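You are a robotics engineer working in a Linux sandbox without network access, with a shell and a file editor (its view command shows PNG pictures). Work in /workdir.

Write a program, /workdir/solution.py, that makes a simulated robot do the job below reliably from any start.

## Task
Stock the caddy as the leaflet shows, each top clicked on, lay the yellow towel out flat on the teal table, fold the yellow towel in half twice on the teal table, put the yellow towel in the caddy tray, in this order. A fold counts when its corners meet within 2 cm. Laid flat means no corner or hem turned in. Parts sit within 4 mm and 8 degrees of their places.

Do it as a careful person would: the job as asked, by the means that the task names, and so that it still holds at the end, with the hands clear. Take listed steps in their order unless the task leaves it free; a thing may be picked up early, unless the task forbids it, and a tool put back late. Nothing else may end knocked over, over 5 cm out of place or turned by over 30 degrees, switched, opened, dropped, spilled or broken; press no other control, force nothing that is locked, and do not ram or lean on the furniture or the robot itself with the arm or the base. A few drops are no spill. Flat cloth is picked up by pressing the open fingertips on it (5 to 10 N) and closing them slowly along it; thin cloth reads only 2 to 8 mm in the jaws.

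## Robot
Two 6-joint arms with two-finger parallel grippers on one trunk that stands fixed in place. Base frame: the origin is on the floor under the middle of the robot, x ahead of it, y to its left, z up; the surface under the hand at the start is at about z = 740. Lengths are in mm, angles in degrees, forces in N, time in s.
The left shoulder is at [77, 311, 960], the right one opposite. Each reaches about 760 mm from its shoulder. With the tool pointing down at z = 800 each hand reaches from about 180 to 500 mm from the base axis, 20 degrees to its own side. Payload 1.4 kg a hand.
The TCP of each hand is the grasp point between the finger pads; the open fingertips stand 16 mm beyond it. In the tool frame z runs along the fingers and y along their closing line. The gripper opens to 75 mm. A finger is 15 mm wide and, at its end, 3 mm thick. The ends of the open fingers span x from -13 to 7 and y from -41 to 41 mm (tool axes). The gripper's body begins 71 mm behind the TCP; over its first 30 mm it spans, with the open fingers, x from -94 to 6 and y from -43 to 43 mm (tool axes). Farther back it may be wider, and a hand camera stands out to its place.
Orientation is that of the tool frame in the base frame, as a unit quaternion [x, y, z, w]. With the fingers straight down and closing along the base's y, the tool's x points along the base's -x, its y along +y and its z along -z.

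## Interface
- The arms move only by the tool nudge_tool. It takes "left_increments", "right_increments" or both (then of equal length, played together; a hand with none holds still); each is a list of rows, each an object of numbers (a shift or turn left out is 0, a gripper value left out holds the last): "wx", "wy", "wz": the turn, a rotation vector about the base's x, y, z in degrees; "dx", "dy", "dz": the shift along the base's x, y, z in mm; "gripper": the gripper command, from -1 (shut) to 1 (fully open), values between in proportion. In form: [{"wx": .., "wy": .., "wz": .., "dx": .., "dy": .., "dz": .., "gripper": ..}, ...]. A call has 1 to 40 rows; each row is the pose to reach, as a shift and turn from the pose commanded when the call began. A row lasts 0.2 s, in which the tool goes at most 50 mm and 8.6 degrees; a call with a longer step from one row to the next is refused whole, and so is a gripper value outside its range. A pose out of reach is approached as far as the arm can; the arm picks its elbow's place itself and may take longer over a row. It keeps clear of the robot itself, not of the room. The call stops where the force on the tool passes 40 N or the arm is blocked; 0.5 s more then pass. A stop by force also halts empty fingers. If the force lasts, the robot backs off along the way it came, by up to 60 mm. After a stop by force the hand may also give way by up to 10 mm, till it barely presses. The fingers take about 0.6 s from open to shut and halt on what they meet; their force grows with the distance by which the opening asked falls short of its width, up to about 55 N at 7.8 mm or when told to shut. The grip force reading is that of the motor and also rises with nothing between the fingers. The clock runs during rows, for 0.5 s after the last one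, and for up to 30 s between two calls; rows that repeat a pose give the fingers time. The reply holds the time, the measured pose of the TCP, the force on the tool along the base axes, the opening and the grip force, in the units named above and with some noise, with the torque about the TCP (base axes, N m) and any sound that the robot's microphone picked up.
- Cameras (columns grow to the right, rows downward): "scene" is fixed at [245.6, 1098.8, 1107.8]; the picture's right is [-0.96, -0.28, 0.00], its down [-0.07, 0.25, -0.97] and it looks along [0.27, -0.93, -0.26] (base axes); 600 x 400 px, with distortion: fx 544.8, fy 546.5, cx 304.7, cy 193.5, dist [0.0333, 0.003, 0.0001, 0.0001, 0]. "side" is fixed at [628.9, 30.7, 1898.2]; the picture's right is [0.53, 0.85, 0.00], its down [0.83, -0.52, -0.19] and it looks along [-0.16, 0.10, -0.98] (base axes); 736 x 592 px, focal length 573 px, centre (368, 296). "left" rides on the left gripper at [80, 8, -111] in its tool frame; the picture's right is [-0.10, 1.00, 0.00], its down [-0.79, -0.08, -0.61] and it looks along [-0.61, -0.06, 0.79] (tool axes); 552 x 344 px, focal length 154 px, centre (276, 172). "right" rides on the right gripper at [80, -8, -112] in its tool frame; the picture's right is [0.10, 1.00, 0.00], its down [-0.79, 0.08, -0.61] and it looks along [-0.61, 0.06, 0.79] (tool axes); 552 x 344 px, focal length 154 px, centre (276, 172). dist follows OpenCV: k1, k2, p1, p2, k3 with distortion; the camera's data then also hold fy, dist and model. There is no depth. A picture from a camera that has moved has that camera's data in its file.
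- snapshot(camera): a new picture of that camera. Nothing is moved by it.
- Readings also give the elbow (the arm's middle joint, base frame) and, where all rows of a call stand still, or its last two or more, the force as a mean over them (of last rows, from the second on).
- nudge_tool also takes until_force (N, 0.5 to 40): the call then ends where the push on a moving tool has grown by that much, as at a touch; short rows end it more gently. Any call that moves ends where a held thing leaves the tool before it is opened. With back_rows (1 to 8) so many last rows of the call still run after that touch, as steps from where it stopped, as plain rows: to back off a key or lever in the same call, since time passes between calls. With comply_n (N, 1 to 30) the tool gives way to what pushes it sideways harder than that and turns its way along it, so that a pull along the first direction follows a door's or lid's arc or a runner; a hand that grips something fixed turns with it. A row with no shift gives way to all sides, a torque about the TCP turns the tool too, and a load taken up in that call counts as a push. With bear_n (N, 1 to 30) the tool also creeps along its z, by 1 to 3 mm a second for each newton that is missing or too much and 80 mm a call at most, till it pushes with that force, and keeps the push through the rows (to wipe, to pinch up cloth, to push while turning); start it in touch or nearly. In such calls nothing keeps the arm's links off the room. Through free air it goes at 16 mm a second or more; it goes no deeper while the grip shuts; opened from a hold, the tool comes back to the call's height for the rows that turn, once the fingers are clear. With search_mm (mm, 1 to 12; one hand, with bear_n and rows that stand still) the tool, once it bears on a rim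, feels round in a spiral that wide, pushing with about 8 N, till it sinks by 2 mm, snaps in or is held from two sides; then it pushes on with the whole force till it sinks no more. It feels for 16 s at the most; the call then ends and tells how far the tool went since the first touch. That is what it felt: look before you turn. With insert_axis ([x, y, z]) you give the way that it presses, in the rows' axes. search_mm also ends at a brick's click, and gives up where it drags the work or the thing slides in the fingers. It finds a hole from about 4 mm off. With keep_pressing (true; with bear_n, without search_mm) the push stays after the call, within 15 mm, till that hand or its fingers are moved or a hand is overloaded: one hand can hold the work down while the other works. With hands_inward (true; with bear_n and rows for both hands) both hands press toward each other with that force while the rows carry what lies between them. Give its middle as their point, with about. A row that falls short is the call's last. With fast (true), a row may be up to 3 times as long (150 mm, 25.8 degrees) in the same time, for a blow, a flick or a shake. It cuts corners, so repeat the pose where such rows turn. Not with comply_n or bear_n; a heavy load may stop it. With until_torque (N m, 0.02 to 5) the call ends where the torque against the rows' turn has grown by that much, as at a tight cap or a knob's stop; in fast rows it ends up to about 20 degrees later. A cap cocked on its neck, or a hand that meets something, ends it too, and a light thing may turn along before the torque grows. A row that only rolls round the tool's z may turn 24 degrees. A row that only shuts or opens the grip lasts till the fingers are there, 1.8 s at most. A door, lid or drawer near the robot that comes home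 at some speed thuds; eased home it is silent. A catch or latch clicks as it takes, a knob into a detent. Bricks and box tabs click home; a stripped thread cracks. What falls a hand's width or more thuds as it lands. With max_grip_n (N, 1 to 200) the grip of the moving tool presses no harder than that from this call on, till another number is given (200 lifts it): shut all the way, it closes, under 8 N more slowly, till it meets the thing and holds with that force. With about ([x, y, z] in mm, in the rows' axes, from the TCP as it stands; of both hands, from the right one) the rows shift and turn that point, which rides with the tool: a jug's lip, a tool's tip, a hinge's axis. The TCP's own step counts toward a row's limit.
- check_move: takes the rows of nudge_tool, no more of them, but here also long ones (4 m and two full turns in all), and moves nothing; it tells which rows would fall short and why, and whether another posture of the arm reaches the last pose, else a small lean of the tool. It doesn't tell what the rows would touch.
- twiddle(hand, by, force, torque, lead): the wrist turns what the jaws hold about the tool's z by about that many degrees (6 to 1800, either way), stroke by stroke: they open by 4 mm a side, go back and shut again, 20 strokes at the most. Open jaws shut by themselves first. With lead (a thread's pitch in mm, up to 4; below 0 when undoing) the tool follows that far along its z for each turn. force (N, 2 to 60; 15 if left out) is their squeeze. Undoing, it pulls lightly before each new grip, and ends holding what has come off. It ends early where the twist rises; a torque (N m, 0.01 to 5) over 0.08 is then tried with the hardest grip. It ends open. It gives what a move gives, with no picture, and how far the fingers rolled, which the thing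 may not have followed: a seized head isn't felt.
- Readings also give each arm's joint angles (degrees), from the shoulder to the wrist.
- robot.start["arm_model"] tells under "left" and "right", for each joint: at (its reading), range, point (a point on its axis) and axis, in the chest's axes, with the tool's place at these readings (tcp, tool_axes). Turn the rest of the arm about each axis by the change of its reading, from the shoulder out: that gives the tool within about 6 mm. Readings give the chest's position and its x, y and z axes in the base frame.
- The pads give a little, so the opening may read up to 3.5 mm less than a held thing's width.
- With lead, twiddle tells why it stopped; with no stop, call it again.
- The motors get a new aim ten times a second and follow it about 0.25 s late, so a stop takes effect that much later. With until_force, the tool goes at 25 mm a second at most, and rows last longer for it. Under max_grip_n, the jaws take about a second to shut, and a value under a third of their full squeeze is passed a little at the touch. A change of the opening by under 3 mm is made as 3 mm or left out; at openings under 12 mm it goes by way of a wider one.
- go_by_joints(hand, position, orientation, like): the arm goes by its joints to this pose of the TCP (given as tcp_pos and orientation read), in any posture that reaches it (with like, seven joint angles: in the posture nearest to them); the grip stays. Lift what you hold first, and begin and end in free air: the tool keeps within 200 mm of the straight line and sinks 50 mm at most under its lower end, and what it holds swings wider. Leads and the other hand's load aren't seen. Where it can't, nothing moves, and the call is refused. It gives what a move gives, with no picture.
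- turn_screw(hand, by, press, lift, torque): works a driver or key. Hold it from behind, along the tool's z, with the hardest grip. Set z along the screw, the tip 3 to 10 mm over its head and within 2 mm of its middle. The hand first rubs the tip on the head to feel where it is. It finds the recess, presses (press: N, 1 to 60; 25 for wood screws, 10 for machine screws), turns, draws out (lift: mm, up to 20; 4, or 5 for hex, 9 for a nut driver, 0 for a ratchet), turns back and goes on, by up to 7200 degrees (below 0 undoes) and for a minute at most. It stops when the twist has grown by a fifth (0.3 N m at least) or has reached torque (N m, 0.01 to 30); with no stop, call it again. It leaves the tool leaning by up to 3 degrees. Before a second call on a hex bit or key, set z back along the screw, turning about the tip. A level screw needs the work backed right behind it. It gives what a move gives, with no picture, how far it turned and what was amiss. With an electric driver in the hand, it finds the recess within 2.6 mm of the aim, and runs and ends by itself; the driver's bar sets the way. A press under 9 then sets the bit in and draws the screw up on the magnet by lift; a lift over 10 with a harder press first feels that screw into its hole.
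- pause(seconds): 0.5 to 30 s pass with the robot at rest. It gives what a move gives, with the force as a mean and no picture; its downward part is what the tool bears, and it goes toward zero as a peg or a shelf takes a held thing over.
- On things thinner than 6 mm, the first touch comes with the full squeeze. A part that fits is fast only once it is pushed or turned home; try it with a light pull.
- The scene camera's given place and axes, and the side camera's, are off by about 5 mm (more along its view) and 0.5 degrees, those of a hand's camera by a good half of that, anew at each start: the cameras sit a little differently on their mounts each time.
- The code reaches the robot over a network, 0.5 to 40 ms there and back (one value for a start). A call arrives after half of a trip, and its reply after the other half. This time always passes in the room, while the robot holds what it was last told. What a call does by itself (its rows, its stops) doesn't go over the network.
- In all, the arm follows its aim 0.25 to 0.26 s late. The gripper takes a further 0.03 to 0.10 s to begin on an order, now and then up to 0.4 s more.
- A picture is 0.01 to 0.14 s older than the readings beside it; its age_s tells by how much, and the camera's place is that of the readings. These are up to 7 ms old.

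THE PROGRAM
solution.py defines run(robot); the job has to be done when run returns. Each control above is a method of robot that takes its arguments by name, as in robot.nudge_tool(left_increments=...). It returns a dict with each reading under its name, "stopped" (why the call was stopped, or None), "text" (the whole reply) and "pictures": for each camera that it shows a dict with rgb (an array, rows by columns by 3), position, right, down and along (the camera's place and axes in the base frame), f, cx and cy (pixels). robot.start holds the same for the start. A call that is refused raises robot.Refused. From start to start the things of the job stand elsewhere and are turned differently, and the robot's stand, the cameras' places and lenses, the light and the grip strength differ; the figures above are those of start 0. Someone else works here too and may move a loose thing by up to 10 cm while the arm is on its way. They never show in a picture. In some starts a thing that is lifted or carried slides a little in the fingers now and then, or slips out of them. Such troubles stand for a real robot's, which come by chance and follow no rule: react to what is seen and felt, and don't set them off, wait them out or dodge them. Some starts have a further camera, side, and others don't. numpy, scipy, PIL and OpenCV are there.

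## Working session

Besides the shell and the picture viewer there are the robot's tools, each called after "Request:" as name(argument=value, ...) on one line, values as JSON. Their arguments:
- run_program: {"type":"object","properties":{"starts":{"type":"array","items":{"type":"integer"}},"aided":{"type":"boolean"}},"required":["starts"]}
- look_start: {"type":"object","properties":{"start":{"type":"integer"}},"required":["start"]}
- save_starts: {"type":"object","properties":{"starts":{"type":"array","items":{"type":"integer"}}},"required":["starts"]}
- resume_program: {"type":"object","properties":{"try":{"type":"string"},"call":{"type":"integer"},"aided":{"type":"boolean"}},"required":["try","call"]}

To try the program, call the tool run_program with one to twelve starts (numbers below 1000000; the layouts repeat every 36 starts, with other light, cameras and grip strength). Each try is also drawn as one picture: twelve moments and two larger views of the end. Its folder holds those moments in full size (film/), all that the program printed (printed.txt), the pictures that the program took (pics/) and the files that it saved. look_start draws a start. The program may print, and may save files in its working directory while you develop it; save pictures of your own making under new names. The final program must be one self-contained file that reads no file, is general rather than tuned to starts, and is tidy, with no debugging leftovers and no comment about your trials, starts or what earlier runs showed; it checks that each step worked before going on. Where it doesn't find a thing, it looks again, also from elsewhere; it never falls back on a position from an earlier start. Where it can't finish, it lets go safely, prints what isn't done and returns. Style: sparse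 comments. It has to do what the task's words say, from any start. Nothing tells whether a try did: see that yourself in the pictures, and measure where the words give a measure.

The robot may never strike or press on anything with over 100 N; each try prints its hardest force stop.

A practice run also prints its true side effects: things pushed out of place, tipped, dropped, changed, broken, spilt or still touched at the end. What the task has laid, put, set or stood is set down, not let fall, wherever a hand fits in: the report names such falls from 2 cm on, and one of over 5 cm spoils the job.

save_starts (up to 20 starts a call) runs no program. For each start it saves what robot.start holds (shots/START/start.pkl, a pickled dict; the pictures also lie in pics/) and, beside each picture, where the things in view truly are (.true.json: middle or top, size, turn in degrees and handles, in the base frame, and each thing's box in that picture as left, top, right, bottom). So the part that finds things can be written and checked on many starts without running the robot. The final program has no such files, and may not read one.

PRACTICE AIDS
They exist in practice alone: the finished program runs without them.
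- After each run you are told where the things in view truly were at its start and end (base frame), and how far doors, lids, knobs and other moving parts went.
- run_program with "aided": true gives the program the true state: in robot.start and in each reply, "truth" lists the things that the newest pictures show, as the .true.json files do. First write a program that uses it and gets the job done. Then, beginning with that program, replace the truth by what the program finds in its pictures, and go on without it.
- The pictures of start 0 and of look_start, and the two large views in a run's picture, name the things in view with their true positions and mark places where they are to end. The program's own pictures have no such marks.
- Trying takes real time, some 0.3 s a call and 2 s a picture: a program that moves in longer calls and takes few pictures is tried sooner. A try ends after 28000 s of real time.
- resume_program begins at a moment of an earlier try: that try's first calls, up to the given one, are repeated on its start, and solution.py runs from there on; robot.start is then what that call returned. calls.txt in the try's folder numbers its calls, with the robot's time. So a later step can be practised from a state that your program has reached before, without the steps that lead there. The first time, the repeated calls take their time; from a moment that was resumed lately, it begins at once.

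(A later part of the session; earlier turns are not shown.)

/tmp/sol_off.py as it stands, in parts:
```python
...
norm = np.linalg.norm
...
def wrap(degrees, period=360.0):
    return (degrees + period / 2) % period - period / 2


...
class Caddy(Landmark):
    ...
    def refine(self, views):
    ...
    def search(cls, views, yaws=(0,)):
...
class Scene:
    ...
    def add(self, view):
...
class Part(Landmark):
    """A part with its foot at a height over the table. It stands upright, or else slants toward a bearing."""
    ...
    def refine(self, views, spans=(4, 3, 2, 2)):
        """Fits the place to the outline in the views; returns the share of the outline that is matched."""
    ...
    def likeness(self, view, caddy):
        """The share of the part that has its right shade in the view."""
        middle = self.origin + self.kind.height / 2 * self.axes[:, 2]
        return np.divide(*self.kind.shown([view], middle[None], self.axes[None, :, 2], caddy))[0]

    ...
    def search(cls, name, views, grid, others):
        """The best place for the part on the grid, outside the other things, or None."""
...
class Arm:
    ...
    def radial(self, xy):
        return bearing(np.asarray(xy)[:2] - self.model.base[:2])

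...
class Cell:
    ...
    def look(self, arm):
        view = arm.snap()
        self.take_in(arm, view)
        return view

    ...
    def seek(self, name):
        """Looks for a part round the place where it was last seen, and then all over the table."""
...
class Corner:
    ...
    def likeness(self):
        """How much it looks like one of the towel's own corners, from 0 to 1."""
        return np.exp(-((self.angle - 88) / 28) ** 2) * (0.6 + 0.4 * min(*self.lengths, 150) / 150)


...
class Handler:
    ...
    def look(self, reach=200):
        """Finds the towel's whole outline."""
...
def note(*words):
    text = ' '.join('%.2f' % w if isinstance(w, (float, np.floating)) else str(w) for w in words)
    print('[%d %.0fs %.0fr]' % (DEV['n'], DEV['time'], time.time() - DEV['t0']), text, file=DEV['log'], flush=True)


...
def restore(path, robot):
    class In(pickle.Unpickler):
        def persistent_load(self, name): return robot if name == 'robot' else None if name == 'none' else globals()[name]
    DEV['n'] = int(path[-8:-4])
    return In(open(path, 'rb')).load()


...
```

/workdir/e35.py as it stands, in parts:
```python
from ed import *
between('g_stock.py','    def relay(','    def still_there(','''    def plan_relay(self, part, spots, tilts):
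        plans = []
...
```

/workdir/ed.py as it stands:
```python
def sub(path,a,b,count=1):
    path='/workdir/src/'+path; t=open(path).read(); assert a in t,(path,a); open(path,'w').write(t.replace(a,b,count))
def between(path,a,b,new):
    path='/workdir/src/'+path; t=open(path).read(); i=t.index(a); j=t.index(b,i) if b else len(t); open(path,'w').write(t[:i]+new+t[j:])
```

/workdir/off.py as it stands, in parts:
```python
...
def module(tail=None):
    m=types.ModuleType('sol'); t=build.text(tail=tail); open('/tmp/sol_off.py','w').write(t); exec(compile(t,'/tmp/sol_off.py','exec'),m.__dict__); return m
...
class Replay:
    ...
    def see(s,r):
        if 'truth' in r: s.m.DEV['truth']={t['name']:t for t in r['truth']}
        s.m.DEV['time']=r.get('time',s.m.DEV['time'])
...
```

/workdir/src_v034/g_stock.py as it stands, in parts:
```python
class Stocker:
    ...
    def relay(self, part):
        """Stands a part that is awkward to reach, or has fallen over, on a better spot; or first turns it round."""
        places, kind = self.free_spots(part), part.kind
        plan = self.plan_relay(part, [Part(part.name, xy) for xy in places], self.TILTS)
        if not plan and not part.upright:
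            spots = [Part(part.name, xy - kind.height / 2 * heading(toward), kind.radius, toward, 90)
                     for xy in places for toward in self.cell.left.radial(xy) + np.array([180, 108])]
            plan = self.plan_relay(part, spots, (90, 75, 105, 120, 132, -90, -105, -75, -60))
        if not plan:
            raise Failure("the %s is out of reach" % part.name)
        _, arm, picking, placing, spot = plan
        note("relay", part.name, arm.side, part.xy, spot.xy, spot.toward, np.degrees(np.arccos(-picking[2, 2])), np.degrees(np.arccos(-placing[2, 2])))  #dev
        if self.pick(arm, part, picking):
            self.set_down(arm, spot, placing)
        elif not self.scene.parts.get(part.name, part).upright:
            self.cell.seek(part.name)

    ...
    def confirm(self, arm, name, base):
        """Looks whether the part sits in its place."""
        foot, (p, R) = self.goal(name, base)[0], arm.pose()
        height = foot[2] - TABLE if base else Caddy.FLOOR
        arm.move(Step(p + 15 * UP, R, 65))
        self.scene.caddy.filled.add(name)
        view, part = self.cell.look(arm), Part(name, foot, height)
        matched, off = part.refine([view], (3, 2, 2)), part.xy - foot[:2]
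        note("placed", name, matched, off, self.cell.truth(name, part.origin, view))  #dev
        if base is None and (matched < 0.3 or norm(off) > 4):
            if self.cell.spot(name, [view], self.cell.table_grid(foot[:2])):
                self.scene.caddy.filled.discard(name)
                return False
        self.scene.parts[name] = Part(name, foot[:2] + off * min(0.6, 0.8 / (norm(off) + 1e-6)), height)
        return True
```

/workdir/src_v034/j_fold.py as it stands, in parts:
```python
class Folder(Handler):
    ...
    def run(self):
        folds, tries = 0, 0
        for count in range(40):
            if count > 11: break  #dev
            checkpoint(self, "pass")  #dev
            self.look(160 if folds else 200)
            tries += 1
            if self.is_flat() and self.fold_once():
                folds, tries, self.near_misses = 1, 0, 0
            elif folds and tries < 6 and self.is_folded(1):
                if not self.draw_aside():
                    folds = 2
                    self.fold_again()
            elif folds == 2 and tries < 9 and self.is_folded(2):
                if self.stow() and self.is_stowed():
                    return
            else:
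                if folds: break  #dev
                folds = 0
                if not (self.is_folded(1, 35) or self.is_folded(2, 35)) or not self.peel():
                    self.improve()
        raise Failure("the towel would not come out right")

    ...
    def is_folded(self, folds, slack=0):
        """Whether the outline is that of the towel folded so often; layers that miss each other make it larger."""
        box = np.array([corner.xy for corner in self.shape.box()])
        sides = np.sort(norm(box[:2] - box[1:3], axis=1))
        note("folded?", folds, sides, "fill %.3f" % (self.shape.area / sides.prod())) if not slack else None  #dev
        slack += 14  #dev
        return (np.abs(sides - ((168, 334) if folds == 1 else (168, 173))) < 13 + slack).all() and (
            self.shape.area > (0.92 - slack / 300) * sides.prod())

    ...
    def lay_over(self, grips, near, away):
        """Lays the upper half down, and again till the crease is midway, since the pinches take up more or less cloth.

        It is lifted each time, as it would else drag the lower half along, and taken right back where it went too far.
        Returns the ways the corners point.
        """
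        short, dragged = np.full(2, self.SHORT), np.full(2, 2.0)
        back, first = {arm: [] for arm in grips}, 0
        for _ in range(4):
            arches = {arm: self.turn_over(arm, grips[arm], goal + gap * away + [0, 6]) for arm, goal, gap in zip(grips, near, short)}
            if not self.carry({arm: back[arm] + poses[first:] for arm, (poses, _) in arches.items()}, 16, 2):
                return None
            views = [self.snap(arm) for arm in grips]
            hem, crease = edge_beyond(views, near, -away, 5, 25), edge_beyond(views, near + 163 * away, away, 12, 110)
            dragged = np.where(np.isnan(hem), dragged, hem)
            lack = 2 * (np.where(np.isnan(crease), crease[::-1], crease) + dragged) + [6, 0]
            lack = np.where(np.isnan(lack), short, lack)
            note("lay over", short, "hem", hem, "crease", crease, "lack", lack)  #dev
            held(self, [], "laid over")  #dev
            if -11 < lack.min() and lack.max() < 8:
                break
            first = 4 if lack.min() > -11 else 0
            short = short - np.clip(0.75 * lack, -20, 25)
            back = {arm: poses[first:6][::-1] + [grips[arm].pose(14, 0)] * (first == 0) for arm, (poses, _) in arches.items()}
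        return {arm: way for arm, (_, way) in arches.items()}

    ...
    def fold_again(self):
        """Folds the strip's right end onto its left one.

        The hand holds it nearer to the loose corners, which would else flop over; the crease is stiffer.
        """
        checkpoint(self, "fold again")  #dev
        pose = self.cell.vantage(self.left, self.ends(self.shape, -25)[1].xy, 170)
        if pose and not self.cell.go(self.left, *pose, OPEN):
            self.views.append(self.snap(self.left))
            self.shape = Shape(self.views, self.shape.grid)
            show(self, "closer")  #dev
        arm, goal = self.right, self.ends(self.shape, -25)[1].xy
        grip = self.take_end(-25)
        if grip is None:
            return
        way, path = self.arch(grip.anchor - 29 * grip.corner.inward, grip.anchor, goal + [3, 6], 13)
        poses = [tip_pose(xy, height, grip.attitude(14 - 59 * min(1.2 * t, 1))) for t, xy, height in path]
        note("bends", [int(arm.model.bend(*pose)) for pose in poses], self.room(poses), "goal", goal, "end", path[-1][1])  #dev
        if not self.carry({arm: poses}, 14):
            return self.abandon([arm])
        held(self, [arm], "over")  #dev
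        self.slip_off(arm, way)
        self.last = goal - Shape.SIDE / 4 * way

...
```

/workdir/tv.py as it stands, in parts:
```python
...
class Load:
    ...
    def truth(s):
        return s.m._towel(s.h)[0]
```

```bash
cd /workdir; cat > e43.py <<'E'
from ed import *
f='g_stock.py'
between(f,'        self.scene.caddy.filled.add(name)\n',None,'''        self.scene.caddy.filled.add(name)
        view, part = self.cell.look(arm), Part(name, foot, height)
        matched = part.refine([view], (3, 2, 2))  #dev
        part.refine([view], (3, 2, 2))
        off = part.xy - foot[:2]
        note("placed", name, matched, off, part.likeness(view, self.scene.caddy), self.cell.truth(name, part.origin, view))  #dev
        part = self.scene.parts[name] = Part(name, foot[:2] + off * min(0.6, 0.8 / (norm(off) + 1e-6)), height)
        if part.likeness(view, self.scene.caddy) < 0.5 and norm(self.cell.seek(name).origin - part.origin) > 8:
            self.scene.caddy.filled.discard(name)
            return False
        self.scene.parts[name] = part
        return True
''')
sub(f,'''        matched = part.refine([view], (3, 2, 2))  #dev
''','')
sub(f,'name, matched, off, part.likeness','name, off, part.likeness')
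sub(f,'''for toward in self.cell.left.radial(xy) + np.array([180, 108])]''','''for toward in self.cell.left.radial(xy) + np.array([180, 108])
                     if abs(wrap(toward - part.toward)) > 30]''')
sub(f,'np.degrees(np.arccos(-picking[2, 2])), np.degrees(np.arccos(-placing[2, 2])))  #dev','-picking[2, 2], -placing[2, 2])  #dev')
E
python3 e43.py; python3 fs.py '034*'; python3 t62.py '034*'; cat fs.py t62.py t63.py
```

```text
034_112       half L   1  -1 R  -7   8 | aside L   1  -2 R  -9   4 | qu    0   0,   9  14,  12   5 z28 S 16 | end    2   6,   9  15,  10   5 z40 S 17 |
034_116      
034_120      
034_123      
034_127      
034_130       half L   9   3 R   5   9 | aside L   9   2 R   7   6 | qu    9   1,  16   8,   9  -3 z24 S 17 | end    7   3,  15   9,  -1  -3 z29 S 20 |
034_131      
034_145      
034_146       half L  13   6 R   9  11 | aside L  13   4 R   6   9 | qu   13   5,  18   2,   7  -3 z27 S 18 | end   14  12,  20  10,   6   8 z29 S 22 |
034_149      
034_150      
034_153      
half 3 median [9. 3. 5. 9.] std [5. 3. 7. 1.]
aside 3 median [9. 2. 6. 6.] std [5. 2. 7. 2.]
qu 3 median [ 9.  1. 16.  8.  9. -3.] std [5. 2. 4. 5. 2. 4.]
end 3 median [ 7.  6. 15. 10.  6.  5.] std [5. 4. 4. 3. 5. 5.]
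034_start112
    take left yaw -14 tilt 43 al 0.87 bite 29.00 [660.5 63.7] moved [ 1.1 -4.2] angle 78 true 3 at [-11.3 4. 6. ]
    take right yaw 16 tilt 43 al 0.71 bite 34.00 [ 702.5 -255.1] moved [0. 1.8] angle 94 true 2 at [-3.2 1.8 6. ]
    L low [-4. -3.]    top [ 47. -10.  23.]sh  16 hem   7 cr  -8 lack   5 | R low [ 2. -2.]    top [29. 40. 20.]   sh  16 hem   1 cr  -2 lack  -2 |
     over [('left', 3.1,  ([370., -8., 15.])), ('right', 1.6,  ([ 409., -262., 10.])
    L low [-9. -2.]    top [ 1. -1. 19.]                                  | R low [-19.  -6.]  top [-7.  8. 12.]                                  |
034_start116
    take left yaw -21 tilt 31 al 0.87 bite 29.00 [615. 74.1] moved [ 0.3 -3.3] angle 90 true 3 at [-9.1 2.6 14. ]
    take right yaw 33 tilt 25 al 0.97 bite 29.00 [ 619.8 -252.3] moved [-2. 0.3] angle 91 true 0 at [-1.6 2.3 5. ]
    L low [-3. -5.]    top [ 42. -20.  31.]sh  16 hem   4 cr  -6 lack   2 | R low [ 3. -1.]    top [39. 29.  9.]   sh  16 hem  -2 cr  17 lack  31 |
034_start120
    take left yaw -55 tilt 31 al 0.97 bite 36.00 [590.2 28.9] moved [ 0.9 -0.2] angle 91 true 3 at [-0. -0.1 3. ]
    take right yaw 32 tilt 18 al 0.97 bite 29.00 [ 585.9 -295. ] moved [-1.2 1.5] angle 93 true 2 at [-1.7 2.1 10. ]
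    L low [-4. -3.]    top [ 54. -20.  22.]sh  16 hem   6 cr   0 lack  17 | R low [5. 2.]      top [33. 26. 20.]   sh  16 hem  -6 cr   6 lack  -1 |
034_start127
    take left yaw -20 tilt 31 al 0.87 bite 29.00 [616.7 74.1] moved [-0.6 -0.8] angle 91 true 3 at [-6.8 1.5 5. ]
    take right yaw 31 tilt 25 al 0.97 bite 29.00 [ 615.6 -253.7] moved [-1.6 1.6] angle 87 true 0 at [-3.8 3. 3. ]
    L low [-8. -5.]    top [49. -8. 15.]   sh  16 hem   9 cr -12 lack  -0 | R low [10. -2.]    top [28. 27. 15.]   sh  16 hem  -9 cr  18 lack  19 |
034_start130
    take left yaw -11 tilt 43 al 0.87 bite 29.00 [592.7 -51.6] moved [ 0.5 -0. ] angle 88 true 2 at [-1.8 -2.2 3. ]
    take right yaw 32 tilt 25 al 0.97 bite 29.00 [ 609.4 -385.1] moved [-0.4 0.3] angle 89 true 1 at [-0.7 4. 3. ]
    L low [ 1. -3.]    top [ 33. -15.  18.]sh  16 hem  -1 cr   2 lack   7 | R low [2. 1.]      top [38. 21. 11.]   sh  16 hem  -5 cr   7 lack   5 |
     over [('left', 1.8,  ([296., -91., 14.])), ('right', 3.0,  ([ 318., -369., 13.])
    L low [-4.  2.]    top [ 9.  3. 11.]                                  | R low [-27.   7.]  top [ 5.  9. 19.]                                  |
034_start131
    take left yaw -29 tilt 31 al 0.97 bite 29.00 [585.3 65.8] moved [-2.1 -4. ] angle 92 true 0 at [-2.4 1.1 8. ]
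    take right yaw 34 tilt 18 al 0.97 bite 29.00 [ 599.5 -263.2] moved [-1.1 1.9] angle 95 true 1 at [-2.6 0.3 4. ]
    L low [6. 0.]      top [ 31. -16.  21.]sh  16 hem  -5 cr  15 lack  26 | R low [2. 6.]      top [39. 20. 15.]   sh  16 hem  -2 cr   2 lack  -1 |
034_start146
    take left yaw -16 tilt 43 al 0.87 bite 29.00 [595. -75.] moved [ 3.1 -3. ] angle 91 true 3 at [-7.5 1.3 9. ]
    take right yaw 28 tilt 25 al 0.97 bite 29.00 [ 588.8 -407.3] moved [-2.1 0.3] angle 88 true 2 at [-0.2 2.2 3. ]
    L low [ 5. -1.]    top [ 31. -13.  23.]sh  16 hem  -4 cr   5 lack   8 | R low [ 8. -2.]    top [26. 24. 20.]   sh  16 hem  -8 cr   9 lack   3 |
     over [('left', 3.3,  ([296., -90., 13.])), ('right', 3.0,  ([ 293., -365., 11.])
    L low [ 1. -4.]    top [13.  6. 16.]                                  | R low [ 9. -3.]    top [ 9. 11.  9.]                                  |
034_start150
    take left yaw -50 tilt 31 al 1.00 bite 29.00 [597.9 55. ] moved [-3.7 -1.9] angle 85 true 2 at [-5.2 1.1 4. ]
    take right yaw 26 tilt 18 al 0.97 bite 29.00 [ 589.3 -271.6] moved [-1. 0.4] angle 77 true 1 at [-4.4 2.5 3. ]
    L low [7. 1.]      top [ 32. -15.  16.]sh  16 hem  -6 cr  17 lack  29 | R low [-4.  5.]    top [42. 15. 11.]   sh  16 hem   4 cr  13 lack  34 |
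034_start153
    take left yaw -49 tilt 31 al 1.00 bite 29.00 [594.4 53.7] moved [-3.4 -1.5] angle 86 true 2 at [-3.6 0. 3. ]
    take right yaw 30 tilt 18 al 0.97 bite 29.00 [ 586.2 -274.6] moved [-1. 2.5] angle 87 true 1 at [-6.8 1.3 9. ]
    L low [8. 2.]      top [ 31. -13.  13.]sh  16 hem  -5 cr  17 lack  29 | R low [-2.  3.]    top [40. 19. 15.]   sh  16 hem   2 cr  15 lack  32 |
# corner offsets by layer: L1 near-left (bottom), L2 far-left, L3 far-right, L4 near-right (top)
import re,glob,sys,numpy as np
np.set_printoptions(precision=0,suppress=True,linewidth=220)
def pts(l): return np.array([list(map(float,x)) for x in re.findall(r'\((-?\d+) (-?\d+) (-?\d+)\)',l)])
f=lambda v:'%4d%4d'%tuple(np.round(v[:2]))
acc={}
for pat in sys.argv[1:]:
  for run in sorted(glob.glob('runs/'+pat),key=lambda s:(s.split('_')[0],int(s.split('start')[1]))):
    order=None; out=''; last=None
    for l in open(run+'/notes.txt'):
        if re.search(r'\] (shape|end) ',l):
            c=pts(l)
            if len(c)<4: continue
            last=c; op=float(re.search(r'open ([\d.]+)',l)[1])
            if order is None: continue
            c=c[order]
            if stage in('half','aside') and op>0.4:
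                out+=' %s L%s R%s |'%(stage,f(c[1]-c[0]),f(c[2]-c[3])); acc.setdefault(stage,[]).append(np.r_[(c[1]-c[0])[:2],(c[2]-c[3])[:2]]); stage='aside'
            elif op<0.4 or '] end' in l:
                tag='end' if '] end' in l else 'qu'; d=c-c[0]; sp=max(np.linalg.norm((a-b)[:2]) for a in c for b in c)
                out+=' %s %s,%s,%s z%d S%3d |'%(tag,f(d[1]),f(d[2]),f(d[3]),c[3,2],sp)
                if sp<45: acc.setdefault(tag,[]).append(d[1:,:2].ravel())
        if '] over ' in l and "'left'" in l and last is not None:
            near=np.argsort(last[:,0])[:2]; far=np.argsort(last[:,0])[2:]
            near=near[np.argsort(-last[near,1])]; far=far[np.argsort(-last[far,1])]
            order=[near[0],far[0],far[1],near[1]]; stage='half'; out+='\n   ' if out else ''
    print('%-12s'%run[5:].replace('start',''),out)
for k,v in acc.items(): print(k,len(v),'median',np.median(v,0),'std',np.std(v,0))
import re,glob,sys,numpy as np
np.set_printoptions(precision=0,suppress=True,linewidth=220)
def pts(t): return np.array([[float(x) for x in m.split()] for m in re.findall(r'\((-?\d+ -?\d+ -?\d+)\)',t)])
def arr(t,k): return np.array([float(x) for x in re.search(k+r' \[([^\]]*)\]',t)[1].split()])
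for pat in sys.argv[1:]:
  for run in sorted(glob.glob('runs/'+pat),key=lambda s:int(s.split('start')[1])):
    L=[re.match(r'\[(\d+) \d+s \d+r\] (.*)',l) for l in open(run+'/notes.txt')]; L=[(int(m[1]),m[2]) for m in L if m]
    for i,(n,t) in enumerate(L):
        if not t.startswith('fold plans'): continue
        b=[pts(x) for _,x in L[:i] if x.startswith('shape')][-1]
        near=np.argsort(b[:,0])[:2]; far=np.argsort(b[:,0])[2:]
        near=near[np.argsort(-b[near,1])]; far=far[np.argsort(-b[far,1])]
        print(run[5:])
        for _,x in L[i+1:]:
            if x.startswith('take '): print('   ',re.sub(r'\s+',' ',x)[:140])
            if x.startswith('lay over'): cur=x
            if x.startswith('laid over') or x.startswith('shape'):
                c=pts(x)
                s=''
                for k in (0,1):
                    s+=' %s low %-12s top %-16s'%('LR'[k],(c-b)[near[k],:2],c[far[k]]-[*c[near[k],:2],0])
                    if x[0]=='l': s+='sh %3.0f hem %3.0f cr %3.0f lack %3.0f |'%(arr(cur,'over')[k],arr(cur,'hem')[k],arr(cur,'crease')[k],arr(cur,'lack')[k])
                    else: s+=' '*31+'|'
                print('  ',s)
            if x.startswith('over '): print('    ',re.sub(r'\s+|array',' ',x.split(')] ')[0]))
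            if x.startswith('shape'): break
import re,glob,cv2,plot,sys
ims=[]; B=sys.argv[1]
for s in map(int,sys.argv[2:]):
    L=open(f'runs/{B}_start{s}/notes.txt').read().splitlines()
    i=[k for k,l in enumerate(L) if "checkpoint fold again" in l][0]
    n=int([l for l in L[:i] if '] shape' in l][-1][1:].split()[0]); m=int([l for l in L[i:] if '] shape' in l][0][1:].split()[0])
    a=cv2.imread(f'runs/{B}_start{s}/{n:04d}_shape.png')[105:295,45:355]; b=cv2.imread(f'runs/{B}_start{s}/{m:04d}_shape.png')[105:295,105:295]
    im=cv2.resize(cv2.hconcat([a,b]),None,fx=1.4,fy=1.4,interpolation=cv2.INTER_CUBIC); cv2.putText(im,str(s),(3,14),0,.5,(255,255,255)); ims.append(im)
cv2.imwrite('v/a.png',plot.tile(ims,2))
```

```bash
cd /workdir; python3 fs.py '033*' '032*' ; python3 t63.py 034 112 130 146; grep -hE "bends \[|\] over \[\('right" runs/034_start{112,130,146}/notes.txt | cut -c1-220; grep -n "goal" src_v032/j_fold.py | tail -5
```

```text
033_73        half L  10   4 R   2   9 | aside L  10   3 R   4   8 | qu    9   5,   4  19,   1  10 z25 S 19 | end    3  17,  -1  27, -13  15 z25 S 27 |
033_74        half L   9   1 R  10   6 | aside L   9   1 R  10   7 | qu    9   2,   6  10,  -3   1 z25 S 12 | end   10   4,   6  13,  -5   4 z31 S 15 |
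033_76        half L -18   0 R -15  13 | aside L -16  -2 R -16   8 | qu  -16  -1, -14   2,  -4  -6 z21 S 16 | end  -17  12, -19  13, -12   3 z29 S 23 |
033_77        half L  19   7 R  -3   9 | aside L  19   7 R  -5   7 | qu   20   8,   6  18,   9  15 z22 S 21 | end   11  13,  -1  21,  -5  21 z20 S 21 |
033_79        half L  17   2 R  -6  13 | aside L  18   0 R  -9   9 | qu   10   5,   2   8,   7   6 z25 S 11 | end   12   9,   8  11,  13   9 z29 S 15 |
033_80        half L   8   1 R   1  10 | aside L  10   1 R   0  10 | qu   10   3,  10   3,   5  -6 z26 S 10 | end    9   8,   8  10,  -5   4 z28 S 14 |
033_85        half L   8  -6 R   7   4 | aside L   8  -6 R   7   2 | qu    9  -6,   7  13,   0   1 z27 S 19 | end   -6   3,  -7  24, -23   8 z26 S 25 |
033_87       
033_94       
033_99        half L   0  -3 R  10   9 | aside L  -1  -3 R   7   3 | qu   -1  -3,   6   3,  -4  -9 z28 S 15 | end   -3   9,   3  11,  -9  -1 z34 S 16 |
033_100      
033_141       half L  10   3 R   3  11 | aside L  10   2 R   3   5 | qu    8   2,   8   2,  -1  -7 z23 S 12 | end    7   9,   6  11,  -3   1 z27 S 13 |
032_38        half L  31  -2 R  16  10 | aside L  33  -3 R  18   6 | qu   30   2,  25  12,   6   0 z14 S 30 | end   20   0,  16  14, -11   1 z23 S 31 |
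032_40        half L  11   5 R   4   6 | aside L  11   3 R   5   4 | qu   10   1,  14  19,   7   6 z24 S 23 | end   10  -3,  15  14,   0   3 z30 S 20 |
032_47        half L  29   2 R  24   7 | aside L  29   2 R  26   5 | qu   29   1,  25  -2,  -1 -11 z12 S 32 | end   23  -4,  15  -9, -13 -14 z16 S 37 |
032_49        half L  10   1 R  15   3 | aside L  11   1 R  15   3 | aside L  10  -2 R  14  -2 | qu   10  -5,  16  11,   2  -6 z19 S 22 | end    6   0,  12  15,  -8   5 z23 S 22 |
032_51        half L  34   6 R  22  10 | aside L  35   5 R  21  11 | qu   35   9,  25   4,   3   2 z16 S 36 | end   32  -2,  25   0,   1   3 z21 S 32 |
032_52        half L  25   1 R  21   9 | aside L  26   2 R  19   6 |
032_53        half L  34  -2 R  34   1 | aside L  34  -1 R  30   4 | qu   33  -1,  35   3,   3 -11 z16 S 35 | end   31  -3,  33   4,  -3  -4 z19 S 36 |
032_56        half L  25   4 R  21  14 | aside L  26   4 R  18   9 | qu   27   4,  24   5,   4  -1 z10 S 27 | end   30   3,  25   8,   2   6 z16 S 30 |
032_58       
032_63        half L   5   5 R   1  15 | aside L   6   3 R   0  13 | qu    3   5,   5  12,   0   9 z26 S 13 | end   -3   9,  -2  20, -11  16 z30 S 20 |
032_64       
032_69        half L  21   2 R  16   8 | aside L  21   3 R  16  10 | qu   21   5,  25   7,   8  -3 z21 S 25 | end   21   1,  20   1,  -2   0 z27 S 23 |
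half 19 median [11.  2. 10.  9.] std [13.  3. 12.  4.]
aside 20 median [11.  2.  8.  6.] std [12.  3. 11.  3.]
qu 18 median [10.  2.  9.  8.  2. -0.] std [13.  4. 12.  6.  4.  7.]
end 18 median [10.  4.  8. 12. -5.  4.] std [13.  6. 12.  9.  8.  8.]
[514 810s 2166r] bends [102, 107, 104, 101, 92, 77, 73] 25.14 goal [ 396.6 -150.6] end [ 399.9 -173.6]
[517 817s 2202r] over [('right', 4.7, array([ 399., -172.,   16.]))] (339 -152 6) (377 -178 49) (352 -141 35) (340 -152 17)
[534 858s 2372r] bends [80, 62, 56, 56, 51, 53, 51, 55, 55, 52, 53, 55, 56, 72, 89, 91, 81, 71, 65] 10.34 89.95
[320 536s 1345r] bends [116, 121, 117, 115, 105, 90, 87] 25.14 goal [ 341.7 -140.1] end [ 345.3 -163.1]
[323 542s 1383r] over [('right', 6.8, array([ 346., -166.,   17.]))] (302 -182 42) (305 -149 40) (291 -138 11) (282 -140 3)
[342 588s 1510r] bends [92, 75, 70, 53, 51, 55, 50, 52, 51, 50, 54, 53, 64, 77, 93, 100, 104, 105, 104] 10.34 90.00
[363 596s 1423r] bends [108, 112, 108, 104, 94, 78, 74] 22.65 goal [ 369.9 -146.4] end [ 372.6 -169.4]
[366 602s 1454r] over [('right', 6.6, array([ 373., -172.,   15.]))] (311 -146 3) (343 -194 47) (332 -148 29) (324 -142 10)
[381 633s 1553r] bends [82, 64, 58, 49, 51, 53, 53, 53, 51, 48, 52, 69, 86, 97, 110, 118, 123, 125, 124] 10.34 90.04
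227:            arches = {arm: self.turn_over(arm, grips[arm], goal + self.SHORT * away + [0, 6]) for arm, goal in zip(grips, near)}
289:        arm, goal = self.right, self.ends(self.shape, -25)[1].xy
293:        way, path = self.arch(grip.anchor - 29 * grip.corner.inward, grip.anchor, goal + [0, 4], 13)
295:        note("bends", [int(arm.model.bend(*pose)) for pose in poses], self.room(poses), "goal", goal, "end", path[-1][1])  #dev
300:        self.last = goal - Shape.SIDE / 4 * way
```

View /workdir/v/a.png

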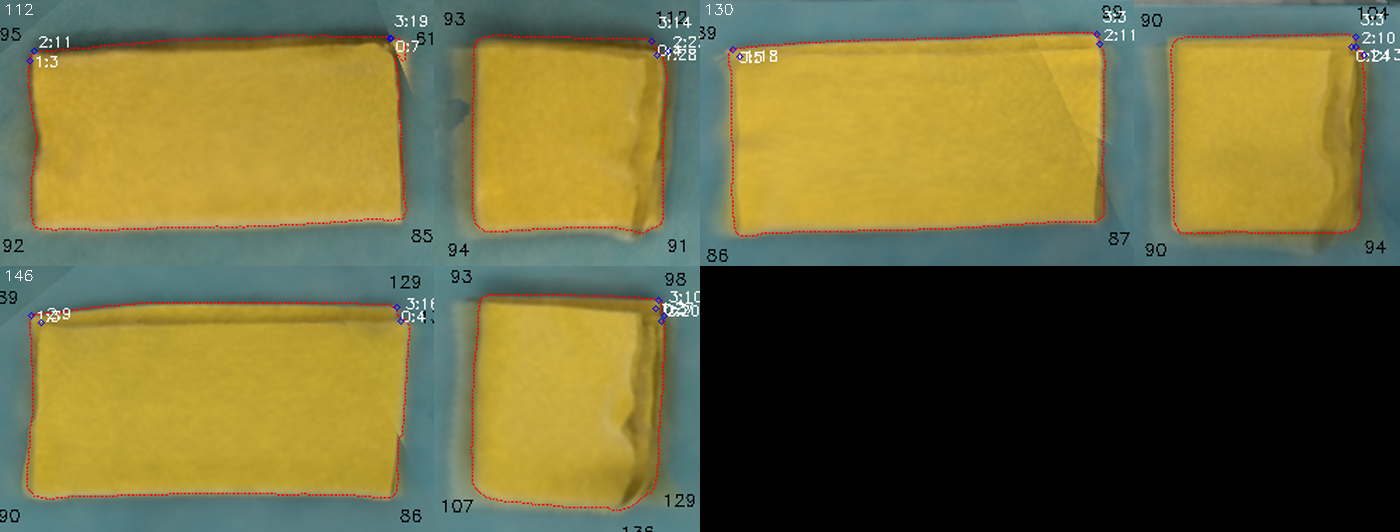

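```bash
cd /workdir; python3 t62.py '033*' | grep -vE "take|over \["
```

```text
033_start73
    L low [ 0. -3.]    top [37. -6. 12.]   sh  16 hem   2 cr  13 lack  30 | R low [-1.  3.]    top [43. 21. 19.]   sh  16 hem   2 cr   2 lack  10 |
    L low [-6. -2.]    top [17. -7. 12.]   sh -10 hem   7 cr -10 lack  -5 | R low [ 0. -1.]    top [33. 29. 19.]   sh   8 hem   2 cr   3 lack  10 |
    L low [-9. -2.]    top [23. -6. 12.]   sh  -6 hem   9 cr -10 lack  -2 | R low [ 0. -1.]    top [19. 25. 16.]   sh  -0 hem   1 cr   2 lack   5 |
    L low [-11.   0.]  top [10.  4. 18.]                                  | R low [ 3. -2.]    top [ 2.  9. 13.]                                  |
033_start74
    L low [ 1. -2.]    top [ 30. -16.  19.]sh  16 hem  -0 cr   8 lack  16 | R low [0. 0.]      top [41. 16. 11.]   sh  16 hem   0 cr   9 lack  18 |
    L low [-2. -1.]    top [ 20. -17.  16.]sh   2 hem   2 cr  -4 lack  -2 | R low [-1. -1.]    top [27. 19. 11.]   sh   1 hem   1 cr   2 lack   7 |
    L low [-5. -2.]    top [ 24. -16.  18.]sh   4 hem   5 cr  -3 lack   4 | R low [-2. -1.]    top [22. 18. 10.]   sh  -5 hem   2 cr  -2 lack   2 |
    L low [-11.   1.]  top [ 9.  1. 15.]                                  | R low [-4. -2.]    top [10.  6. 20.]                                  |
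033_start76
    L low [3. 0.]      top [ 41. -23.  11.]sh  16 hem  -1 cr -12 lack -26 | R low [2. 3.]      top [45. 25. 18.]   sh  16 hem  -2 cr  -6 lack -16 |
    L low [-22.   7.]  top [-18.   0.   7.]                               | R low [-17.   9.]  top [-15.  13.  15.]                               |
033_start77
    L low [-4. -3.]    top [38. -7. 17.]   sh  16 hem   4 cr  10 lack  28 | R low [ 5. -2.]    top [36. 31. 21.]   sh  16 hem  -4 cr  10 lack  13 |
    L low [-16.  -4.]  top [23. -6. 18.]   sh  -8 hem   8 cr -12 lack  -9 | R low [ 2. -1.]    top [26. 27. 19.]   sh   5 hem  -2 cr  11 lack  18 |
    L low [-17.  -5.]  top [33. -4. 17.]   sh  -0 hem  16 cr  -7 lack  19 | R low [-2. -1.]    top [14. 28. 19.]   sh -11 hem   2 cr  -0 lack   4 |
    L low [-21.  -4.]  top [19.  7. 12.]                                  | R low [-1. -2.]    top [-3.  9. 15.]                                  |
033_start79
    L low [-4. -1.]    top [ 46. -10.  14.]sh  16 hem   3 cr   9 lack  24 | R low [-1.  3.]    top [31. 35. 18.]   sh  16 hem   1 cr   3 lack   7 |
    L low [-6. -1.]    top [ 29. -11.  14.]sh  -4 hem   6 cr  -7 lack  -4 | R low [-1.  2.]    top [28. 35. 18.]   sh  10 hem   2 cr   3 lack   9 |
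    L low [-7. -1.]    top [ 33. -10.  14.]sh  -1 hem   6 cr  -6 lack   1 | R low [-2.  3.]    top [20. 35. 18.]   sh   3 hem   3 cr  -2 lack   2 |
    L low [-14.  -4.]  top [17.  2. 23.]                                  | R low [-6.  1.]    top [-6. 13. 13.]                                  |
033_start80
    L low [-3. -4.]    top [ 40. -14.  18.]sh  16 hem   4 cr  -0 lack   8 | R low [ 3. -2.]    top [42. 32. 17.]   sh  16 hem  -0 cr   7 lack  14 |
    L low [-9. -7.]    top [ 38. -10.  19.]sh   9 hem nan cr  -7 lack  -4 | R low [-1.  3.]    top [31. 25. 16.]   sh   4 hem   4 cr  -3 lack   1 |
    L low [-14.  -8.]  top [ 8.  1. 11.]                                  | R low [-3. -2.]    top [ 1. 10. 11.]                                  |
033_start85
    L low [9. 1.]      top [ 33. -20.  14.]sh  16 hem  -7 cr  13 lack  12 | R low [5. 5.]      top [32. 15. 11.]   sh  16 hem  -4 cr   1 lack  -6 |
    L low [6. 0.]      top [ 24. -17.  12.]sh   6 hem  -4 cr   6 lack   2 | R low [2. 6.]      top [38. 15. 11.]   sh  21 hem  -2 cr   1 lack  -2 |
    L low [10.  1.]    top [ 8. -6. 12.]                                  | R low [2. 5.]      top [ 7.  4. 21.]                                  |
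033_start87
    L low [2. 0.]      top [ 38. -17.  18.]sh  16 hem  -1 cr  16 lack  28 | R low [4. 0.]      top [36. 25. 18.]   sh  16 hem  -3 cr  13 lack  22 |
    L low [0. 0.]      top [ 16. -18.  17.]sh  -8 hem   0 cr   2 lack   4 | R low [1. 1.]      top [19. 24. 18.]   sh  -2 hem  -0 cr   3 lack   6 |
    L low [-3.  0.]    top [ 16. -18.  16.]sh -12 hem   2 cr  -1 lack   3 | R low [-1.  1.]    top [18. 24. 17.]   sh  -7 hem   2 cr   0 lack   5 |
033_start99
    L low [ 2. -4.]    top [ 44. -17.  13.]sh  16 hem  -2 cr  -5 lack -12 | R low [10.  0.]    top [34. 21. 10.]   sh  16 hem  -8 cr  10 lack   3 |
    L low [-13.  -5.]  top [ 0. -3. 17.]                                  | R low [11. -1.]    top [10.  9. 17.]                                  |
033_start141
    L low [-7.  1.]    top [ 40. -34.  16.]sh  16 hem   8 cr -10 lack  -4 | R low [2. 3.]      top [44. 15. 21.]   sh  16 hem  -2 cr   7 lack  11 |
    L low [-11.   0.]  top [ 46. -32.  17.]sh  20 hem  11 cr -11 lack  -0 | R low [-1.  8.]    top [36. 13. 19.]   sh   7 hem   1 cr   2 lack   5 |
    L low [-24.  -1.]  top [10.  3. 19.]                                  | R low [0. 4.]      top [ 3. 11.  9.]                                  |
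```

```bash
cd /workdir; cat > t70.py <<'E'
import re,glob,sys,numpy as np
def pts(l): return np.array([list(map(float,x)) for x in re.findall(r'\((-?\d+) (-?\d+) (-?\d+)\)',l)])
rows={1:[],2:[]}
for pat in sys.argv[1:]:
  for run in sorted(glob.glob('runs/'+pat)):
    c=None
    for l in open(run+'/notes.txt'):
        if re.search(r'\] shape ',l): c=pts(l); op=float(re.search(r'open ([\d.]+)',l)[1])
        m=re.search(r'folded\? (\d) \[ *([\d.]+) +([\d.]+) *\] fill ([\d.]+)',l)
        if m and c is not None and len(c)==4:
            k=int(m[1]); D=np.linalg.norm(c[:,None,:2]-c[:,:2],axis=2)
            if k==1 and op>0.4: rows[1].append((np.sort(D,1)[:,1].max(),float(m[2]),float(m[3]),float(m[4]),run[5:]))
            if k==2 and op<0.4: rows[2].append((D.max(),float(m[2]),float(m[3]),float(m[4]),run[5:]))
for k in rows:
    print('folds',k); seen=set()
    for r in sorted(rows[k]):
        if r[4] in seen and k==1: continue
        seen.add(r[4]); print('  %4.0f  %5.0f %5.0f %.3f %s'%r)
E
python3 t70.py '032*' '033*' '034*'
```

```text
folds 1
     8    172   336 0.961 033_start99
     9    171   337 0.969 034_start130
    10    169   337 0.954 034_start112
    10    178   340 0.947 033_start85
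    10    174   338 0.958 033_start80
    10    173   339 0.957 033_start141
    10    171   348 0.944 033_start73
    11    178   345 0.949 032_start40
    12    174   345 0.964 033_start74
    13    170   344 0.949 032_start63
    14    175   342 0.944 034_start146
    14    179   341 0.957 032_start49
    17    174   344 0.964 033_start79
    18    176   340 0.939 033_start76
    20    178   336 0.955 033_start77
    21    180   337 0.962 032_start69
    25    184   337 0.972 032_start52
    25    186   347 0.956 032_start56
    29    182   334 0.975 032_start47
    31    184   348 0.958 032_start38
    34    185   337 0.964 032_start53
    35    186   345 0.955 032_start51
folds 2
    10    173   176 0.960 033_start80
    11    169   177 0.949 033_start79
    13    167   184 0.948 033_start74
    13    175   178 0.953 033_start141
    13    164   183 0.948 032_start63
    16    167   181 0.952 033_start99
    16    178   179 0.925 033_start76
    17    173   175 0.954 034_start112
    18    173   178 0.962 034_start130
    18    169   190 0.953 034_start146
    19    176   182 0.922 033_start85
    19    169   184 0.935 033_start73
    22    168   180 0.948 033_start77
    22    173   187 0.921 032_start49
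    24    166   183 0.930 032_start40
    26    178   185 0.945 032_start69
    27    172   188 0.950 032_start56
    30    170   193 0.916 032_start38
    32    170   186 0.972 032_start47
    35    173   189 0.937 032_start53
    36    171   187 0.950 032_start51
```

```bash
cd /workdir; grep -c "" runs/03[1-4]*/notes.txt | wc -l; grep -E "ABANDON|LOST|stopped:|Failure" runs/03[0-4]*/notes.txt | cut -c1-170; cat runs/03[1-4]*/printed.txt | sort | uniq -c | sort -rn | head -20
```

```text
37
runs/032_start58/notes.txt:[293 467s 1371r] ABANDON [('left', 0.8), ('right', 3.5)]
runs/032_start58/notes.txt:[294 471s 1390r] stopped: stopped in row 15 (right hand): the force on the tool passed its limit at 40 N (the readings are from after the stop)
runs/032_start63/notes.txt:[248 362s 1094r] stopped: stopped in row 28 (right hand): the held thing left the tool; the commanded pose is now the measured one
runs/032_start63/notes.txt:[248 362s 1094r] ABANDON [('left', 3.2), ('right', 0.0)]
runs/033_start79/notes.txt:[128 162s 380r] stopped: stopped in row 5 (left hand): the held thing left the tool; the commanded pose is now the measured one
runs/033_start79/notes.txt:[128 162s 380r] LOST tin 0.00
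runs/033_start94/notes.txt:[152 218s 488r] stopped: stopped in row 10 (left hand): the held thing left the tool; the commanded pose is now the measured one
runs/033_start94/notes.txt:[152 218s 488r] LOST tin 0.00
runs/033_start99/notes.txt:[236 351s 811r] stopped: stopped in row 9 (right hand): the held thing left the tool; the commanded pose is now the measured one
runs/033_start99/notes.txt:[239 351s 815r] ABANDON [('left', 4.9), ('right', 0.0)]
runs/034_start112/notes.txt:[32 51s 124r] stopped: stopped in row 6 (left hand): the held thing left the tool; the commanded pose is now the measured one
runs/034_start112/notes.txt:[32 51s 124r] LOST bottle 15.70
runs/034_start116/notes.txt:[112 184s 392r] LOST applicator 75.00
runs/034_start120/notes.txt:[34 56s 132r] LOST bottle 75.00
runs/034_start120/notes.txt:[75 129s 256r] stopped: stopped in row 16 (right hand): the held thing left the tool; the commanded pose is now the measured one
runs/034_start120/notes.txt:[75 129s 256r] LOST bottle 0.00
runs/034_start120/notes.txt:[125 215s 406r] stopped: stopped in row 4 (left hand): the held thing left the tool; the commanded pose is now the measured one
runs/034_start120/notes.txt:[125 215s 406r] LOST bottle 0.00
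runs/034_start120/notes.txt:[282 459s 889r] stopped: stopped in row 5 (left hand): the held thing left the tool; the commanded pose is now the measured one
runs/034_start120/notes.txt:[282 459s 889r] LOST tin 0.00
runs/034_start123/notes.txt:[33 56s 126r] LOST bottle 75.00
runs/034_start127/notes.txt:[142 213s 456r] LOST tin 75.00
runs/034_start146/notes.txt:[156 226s 501r] LOST tin 74.90
runs/034_start149/notes.txt:[34 58s 131r] LOST bottle 75.00
      6 ution.py", line 2426, in lay_over
      6 TypeError: can't multiply sequence by non-int of type 'numpy.bool'
      6     back = {arm: poses[first:6][::-1] + [grips[arm].pose(14, 0)] * (first == 0) for arm, (poses, _) in arches.items()}
      6                                         ~~~~~~~~~~~~~~~~~~~~~~~~~^~~~~~~~~~~~~~
      6 
      3 Not done: lay the towel flat, fold it twice and put it in the tray (the towel would not come out right).
      2 solution.py:1547: RuntimeWarning: invalid value encountered in arccos
      2 Not done: stock the caddy; lay the towel flat, fold it twice and put it in the tray (the cap is not in its place).
      2   note("relay", part.name, arm.side, part.xy, spot.xy, spot.toward, np.degrees(np.arccos(-picking[2, 2])), np.degrees(np.arccos(-placing[2, 2])))  #dev
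      1 Not done: stock the caddy; lay the towel flat, fold it twice and put it in the tray (the tin is not to be found).
      1 Not done: stock the caddy; lay the towel flat, fold it twice and put it in the tray (the lid is out of reach).
      1 Not done: stock the caddy; lay the towel flat, fold it twice and put it in the tray (no free way for the left hand).
      1 Not done: lay the towel flat, fold it twice and put it in the tray (the towel is not to be found).
```

```bash
cd /workdir; cat > e44.py <<'E'
from ed import *
f='j_fold.py'
sub(f,'+ dragged) + [6, 0]','+ dragged) + [8, 0]')
sub(f,'if -11 < lack.min() and lack.max() < 8:','if -11 < lack.min() and lack.max() < 7:')
sub(f,'np.clip(0.75 * lack, -20, 25)','np.clip(0.8 * lack, -20, 26)')
sub(f,'                if folds: break  #dev\n','')
sub(f,'        slack += 14  #dev\n','')
sub(f,'count > 11','count > 15')
sub(f,'''(np.abs(sides - ((168, 334) if folds == 1 else (168, 173))) < 13 + slack).all() and (
            self.shape.area > (0.92 - slack / 300) * sides.prod())''','''(np.abs(sides - ((168, 337) if folds == 1 else (168, 177))) < np.add(slack, (13, 15))).all() and (
            self.shape.area > (0.91 - slack / 300) * sides.prod())''')
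sub(f,'goal + [3, 6], 13)','goal + [1, 6], 13)')
E
python3 e44.py; cat > t71.py <<'E'
from off import *
import glob
m=module()
for run in ('034_start116','034_start150'):
    st=sorted(glob.glob(f'runs/{run}/state_*.pkl'))[-1]; stop=int(st[-8:-4])
    r=Replay(run,m); r.i=stop; s=m.restore(st,r); r.see(r.c[stop][2])
    try: s.run()
    except End as e: print('END',e,r.i,len(r.c))
E
python3 t71.py 2>&1 | cut -c1-150 | tail -30; python3 build.py
```

```text
[301 443s 2r] fold plans 0.83 True [26.7 35.7]
[305 449s 2r] agrees [0. 0.]
[305 449s 2r] agrees [0. 0.]
[305 449s 2r] take left yaw -21 tilt 31 al 0.87 bite 29.00 [615.   74.1] moved [ 0.3 -3.3] angle 90 true 3 at [-9.1  2.6 14. ]
[305 449s 2r] take right yaw 33 tilt 25 al 0.97 bite 29.00 [ 619.8 -252.3] moved [-2.   0.3] angle 91 true 0 at [-1.6  2.3  5. ]
[307 456s 2r] shut [(3.1, array([3.1, 0.2, 1.3]), np.float64(7.9)), (4.3, array([ 5.3, -2.2,  1.6]), np.float64(9.2))]
[311 460s 2r] taken [('left', 3.0, array([600.,  46.,   7.])), ('right', 4.0, array([ 600., -230.,    7.]))] (601 -231 4) (296 -261 5) (288 67 3) (597
[311 460s 2r] arch left twist -86.88 1 0 end [309.7  52.9]
[311 460s 2r] arch right twist 74.50 1 0 end [ 322.3 -232.3]
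[314 466s 2r] lay over [16. 16.] hem [ 4.3 -1.5] crease [-6.2 16.9] lack [ 4.2 30.9]
[314 466s 2r] laid over [] (332 -231 9) (293 -260 5) (278 64 3) (320 44 31)
[314 466s 2r] arch left twist -86.88 1 0 end [306.3  52.8]
[314 466s 2r] arch right twist 74.50 1 0 end [ 297.5 -232.9]
END end 315 315
[237 326s 3r] shape (268 -262 5) (584 -269 3) (589 54 4) (267 66 4) open 0.99 top 12.00 area 0.98 SPREAD 461.21
[237 326s 3r] flat? [324.5 326.8 332.7 336.6] stray 6.33 area 0.98 [93.4 82.3 88.  85.1]
[237 326s 4r] fold plans -1.50 True [56.5 55.8]
[241 333s 4r] agrees [0. 0.]
[241 333s 4r] agrees [0. 0.]
[241 333s 4r] take left yaw -50 tilt 31 al 1.00 bite 29.00 [597.9  55. ] moved [-3.7 -1.9] angle 85 true 2 at [-5.2  1.1  4. ]
[241 333s 4r] take right yaw 26 tilt 18 al 0.97 bite 29.00 [ 589.3 -271.6] moved [-1.   0.4] angle 77 true 1 at [-4.4  2.5  3. ]
[243 340s 4r] shut [(3.0, array([7.6, 1.7, 1. ]), np.float64(8.3)), (2.4, array([ 5. , -6. ,  1.6]), np.float64(8.0))]
[246 342s 4r] taken [('left', 2.8, array([573.,  36.,   7.])), ('right', 2.4, array([ 574., -251.,    7.]))] (268 -259 5) (571 -253 7) (571 40 10) (27
[246 342s 4r] arch left twist -57.93 1 0 end [300.6  55.8]
[246 342s 4r] arch right twist 81.07 1 0 end [ 298.3 -236.1]
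[249 348s 5r] lay over [16. 16.] hem [-5.9  4. ] crease [17.4 12.9] lack [30.9 33.8]
[249 348s 5r] laid over [] (264 -257 5) (306 -242 11) (306 52 16) (274 67 4)
[249 348s 5r] arch left twist -57.93 1 0 end [276.2  56. ]
[249 348s 5r] arch right twist 81.07 1 0 end [ 272.2 -235.9]
END end 250 250
```

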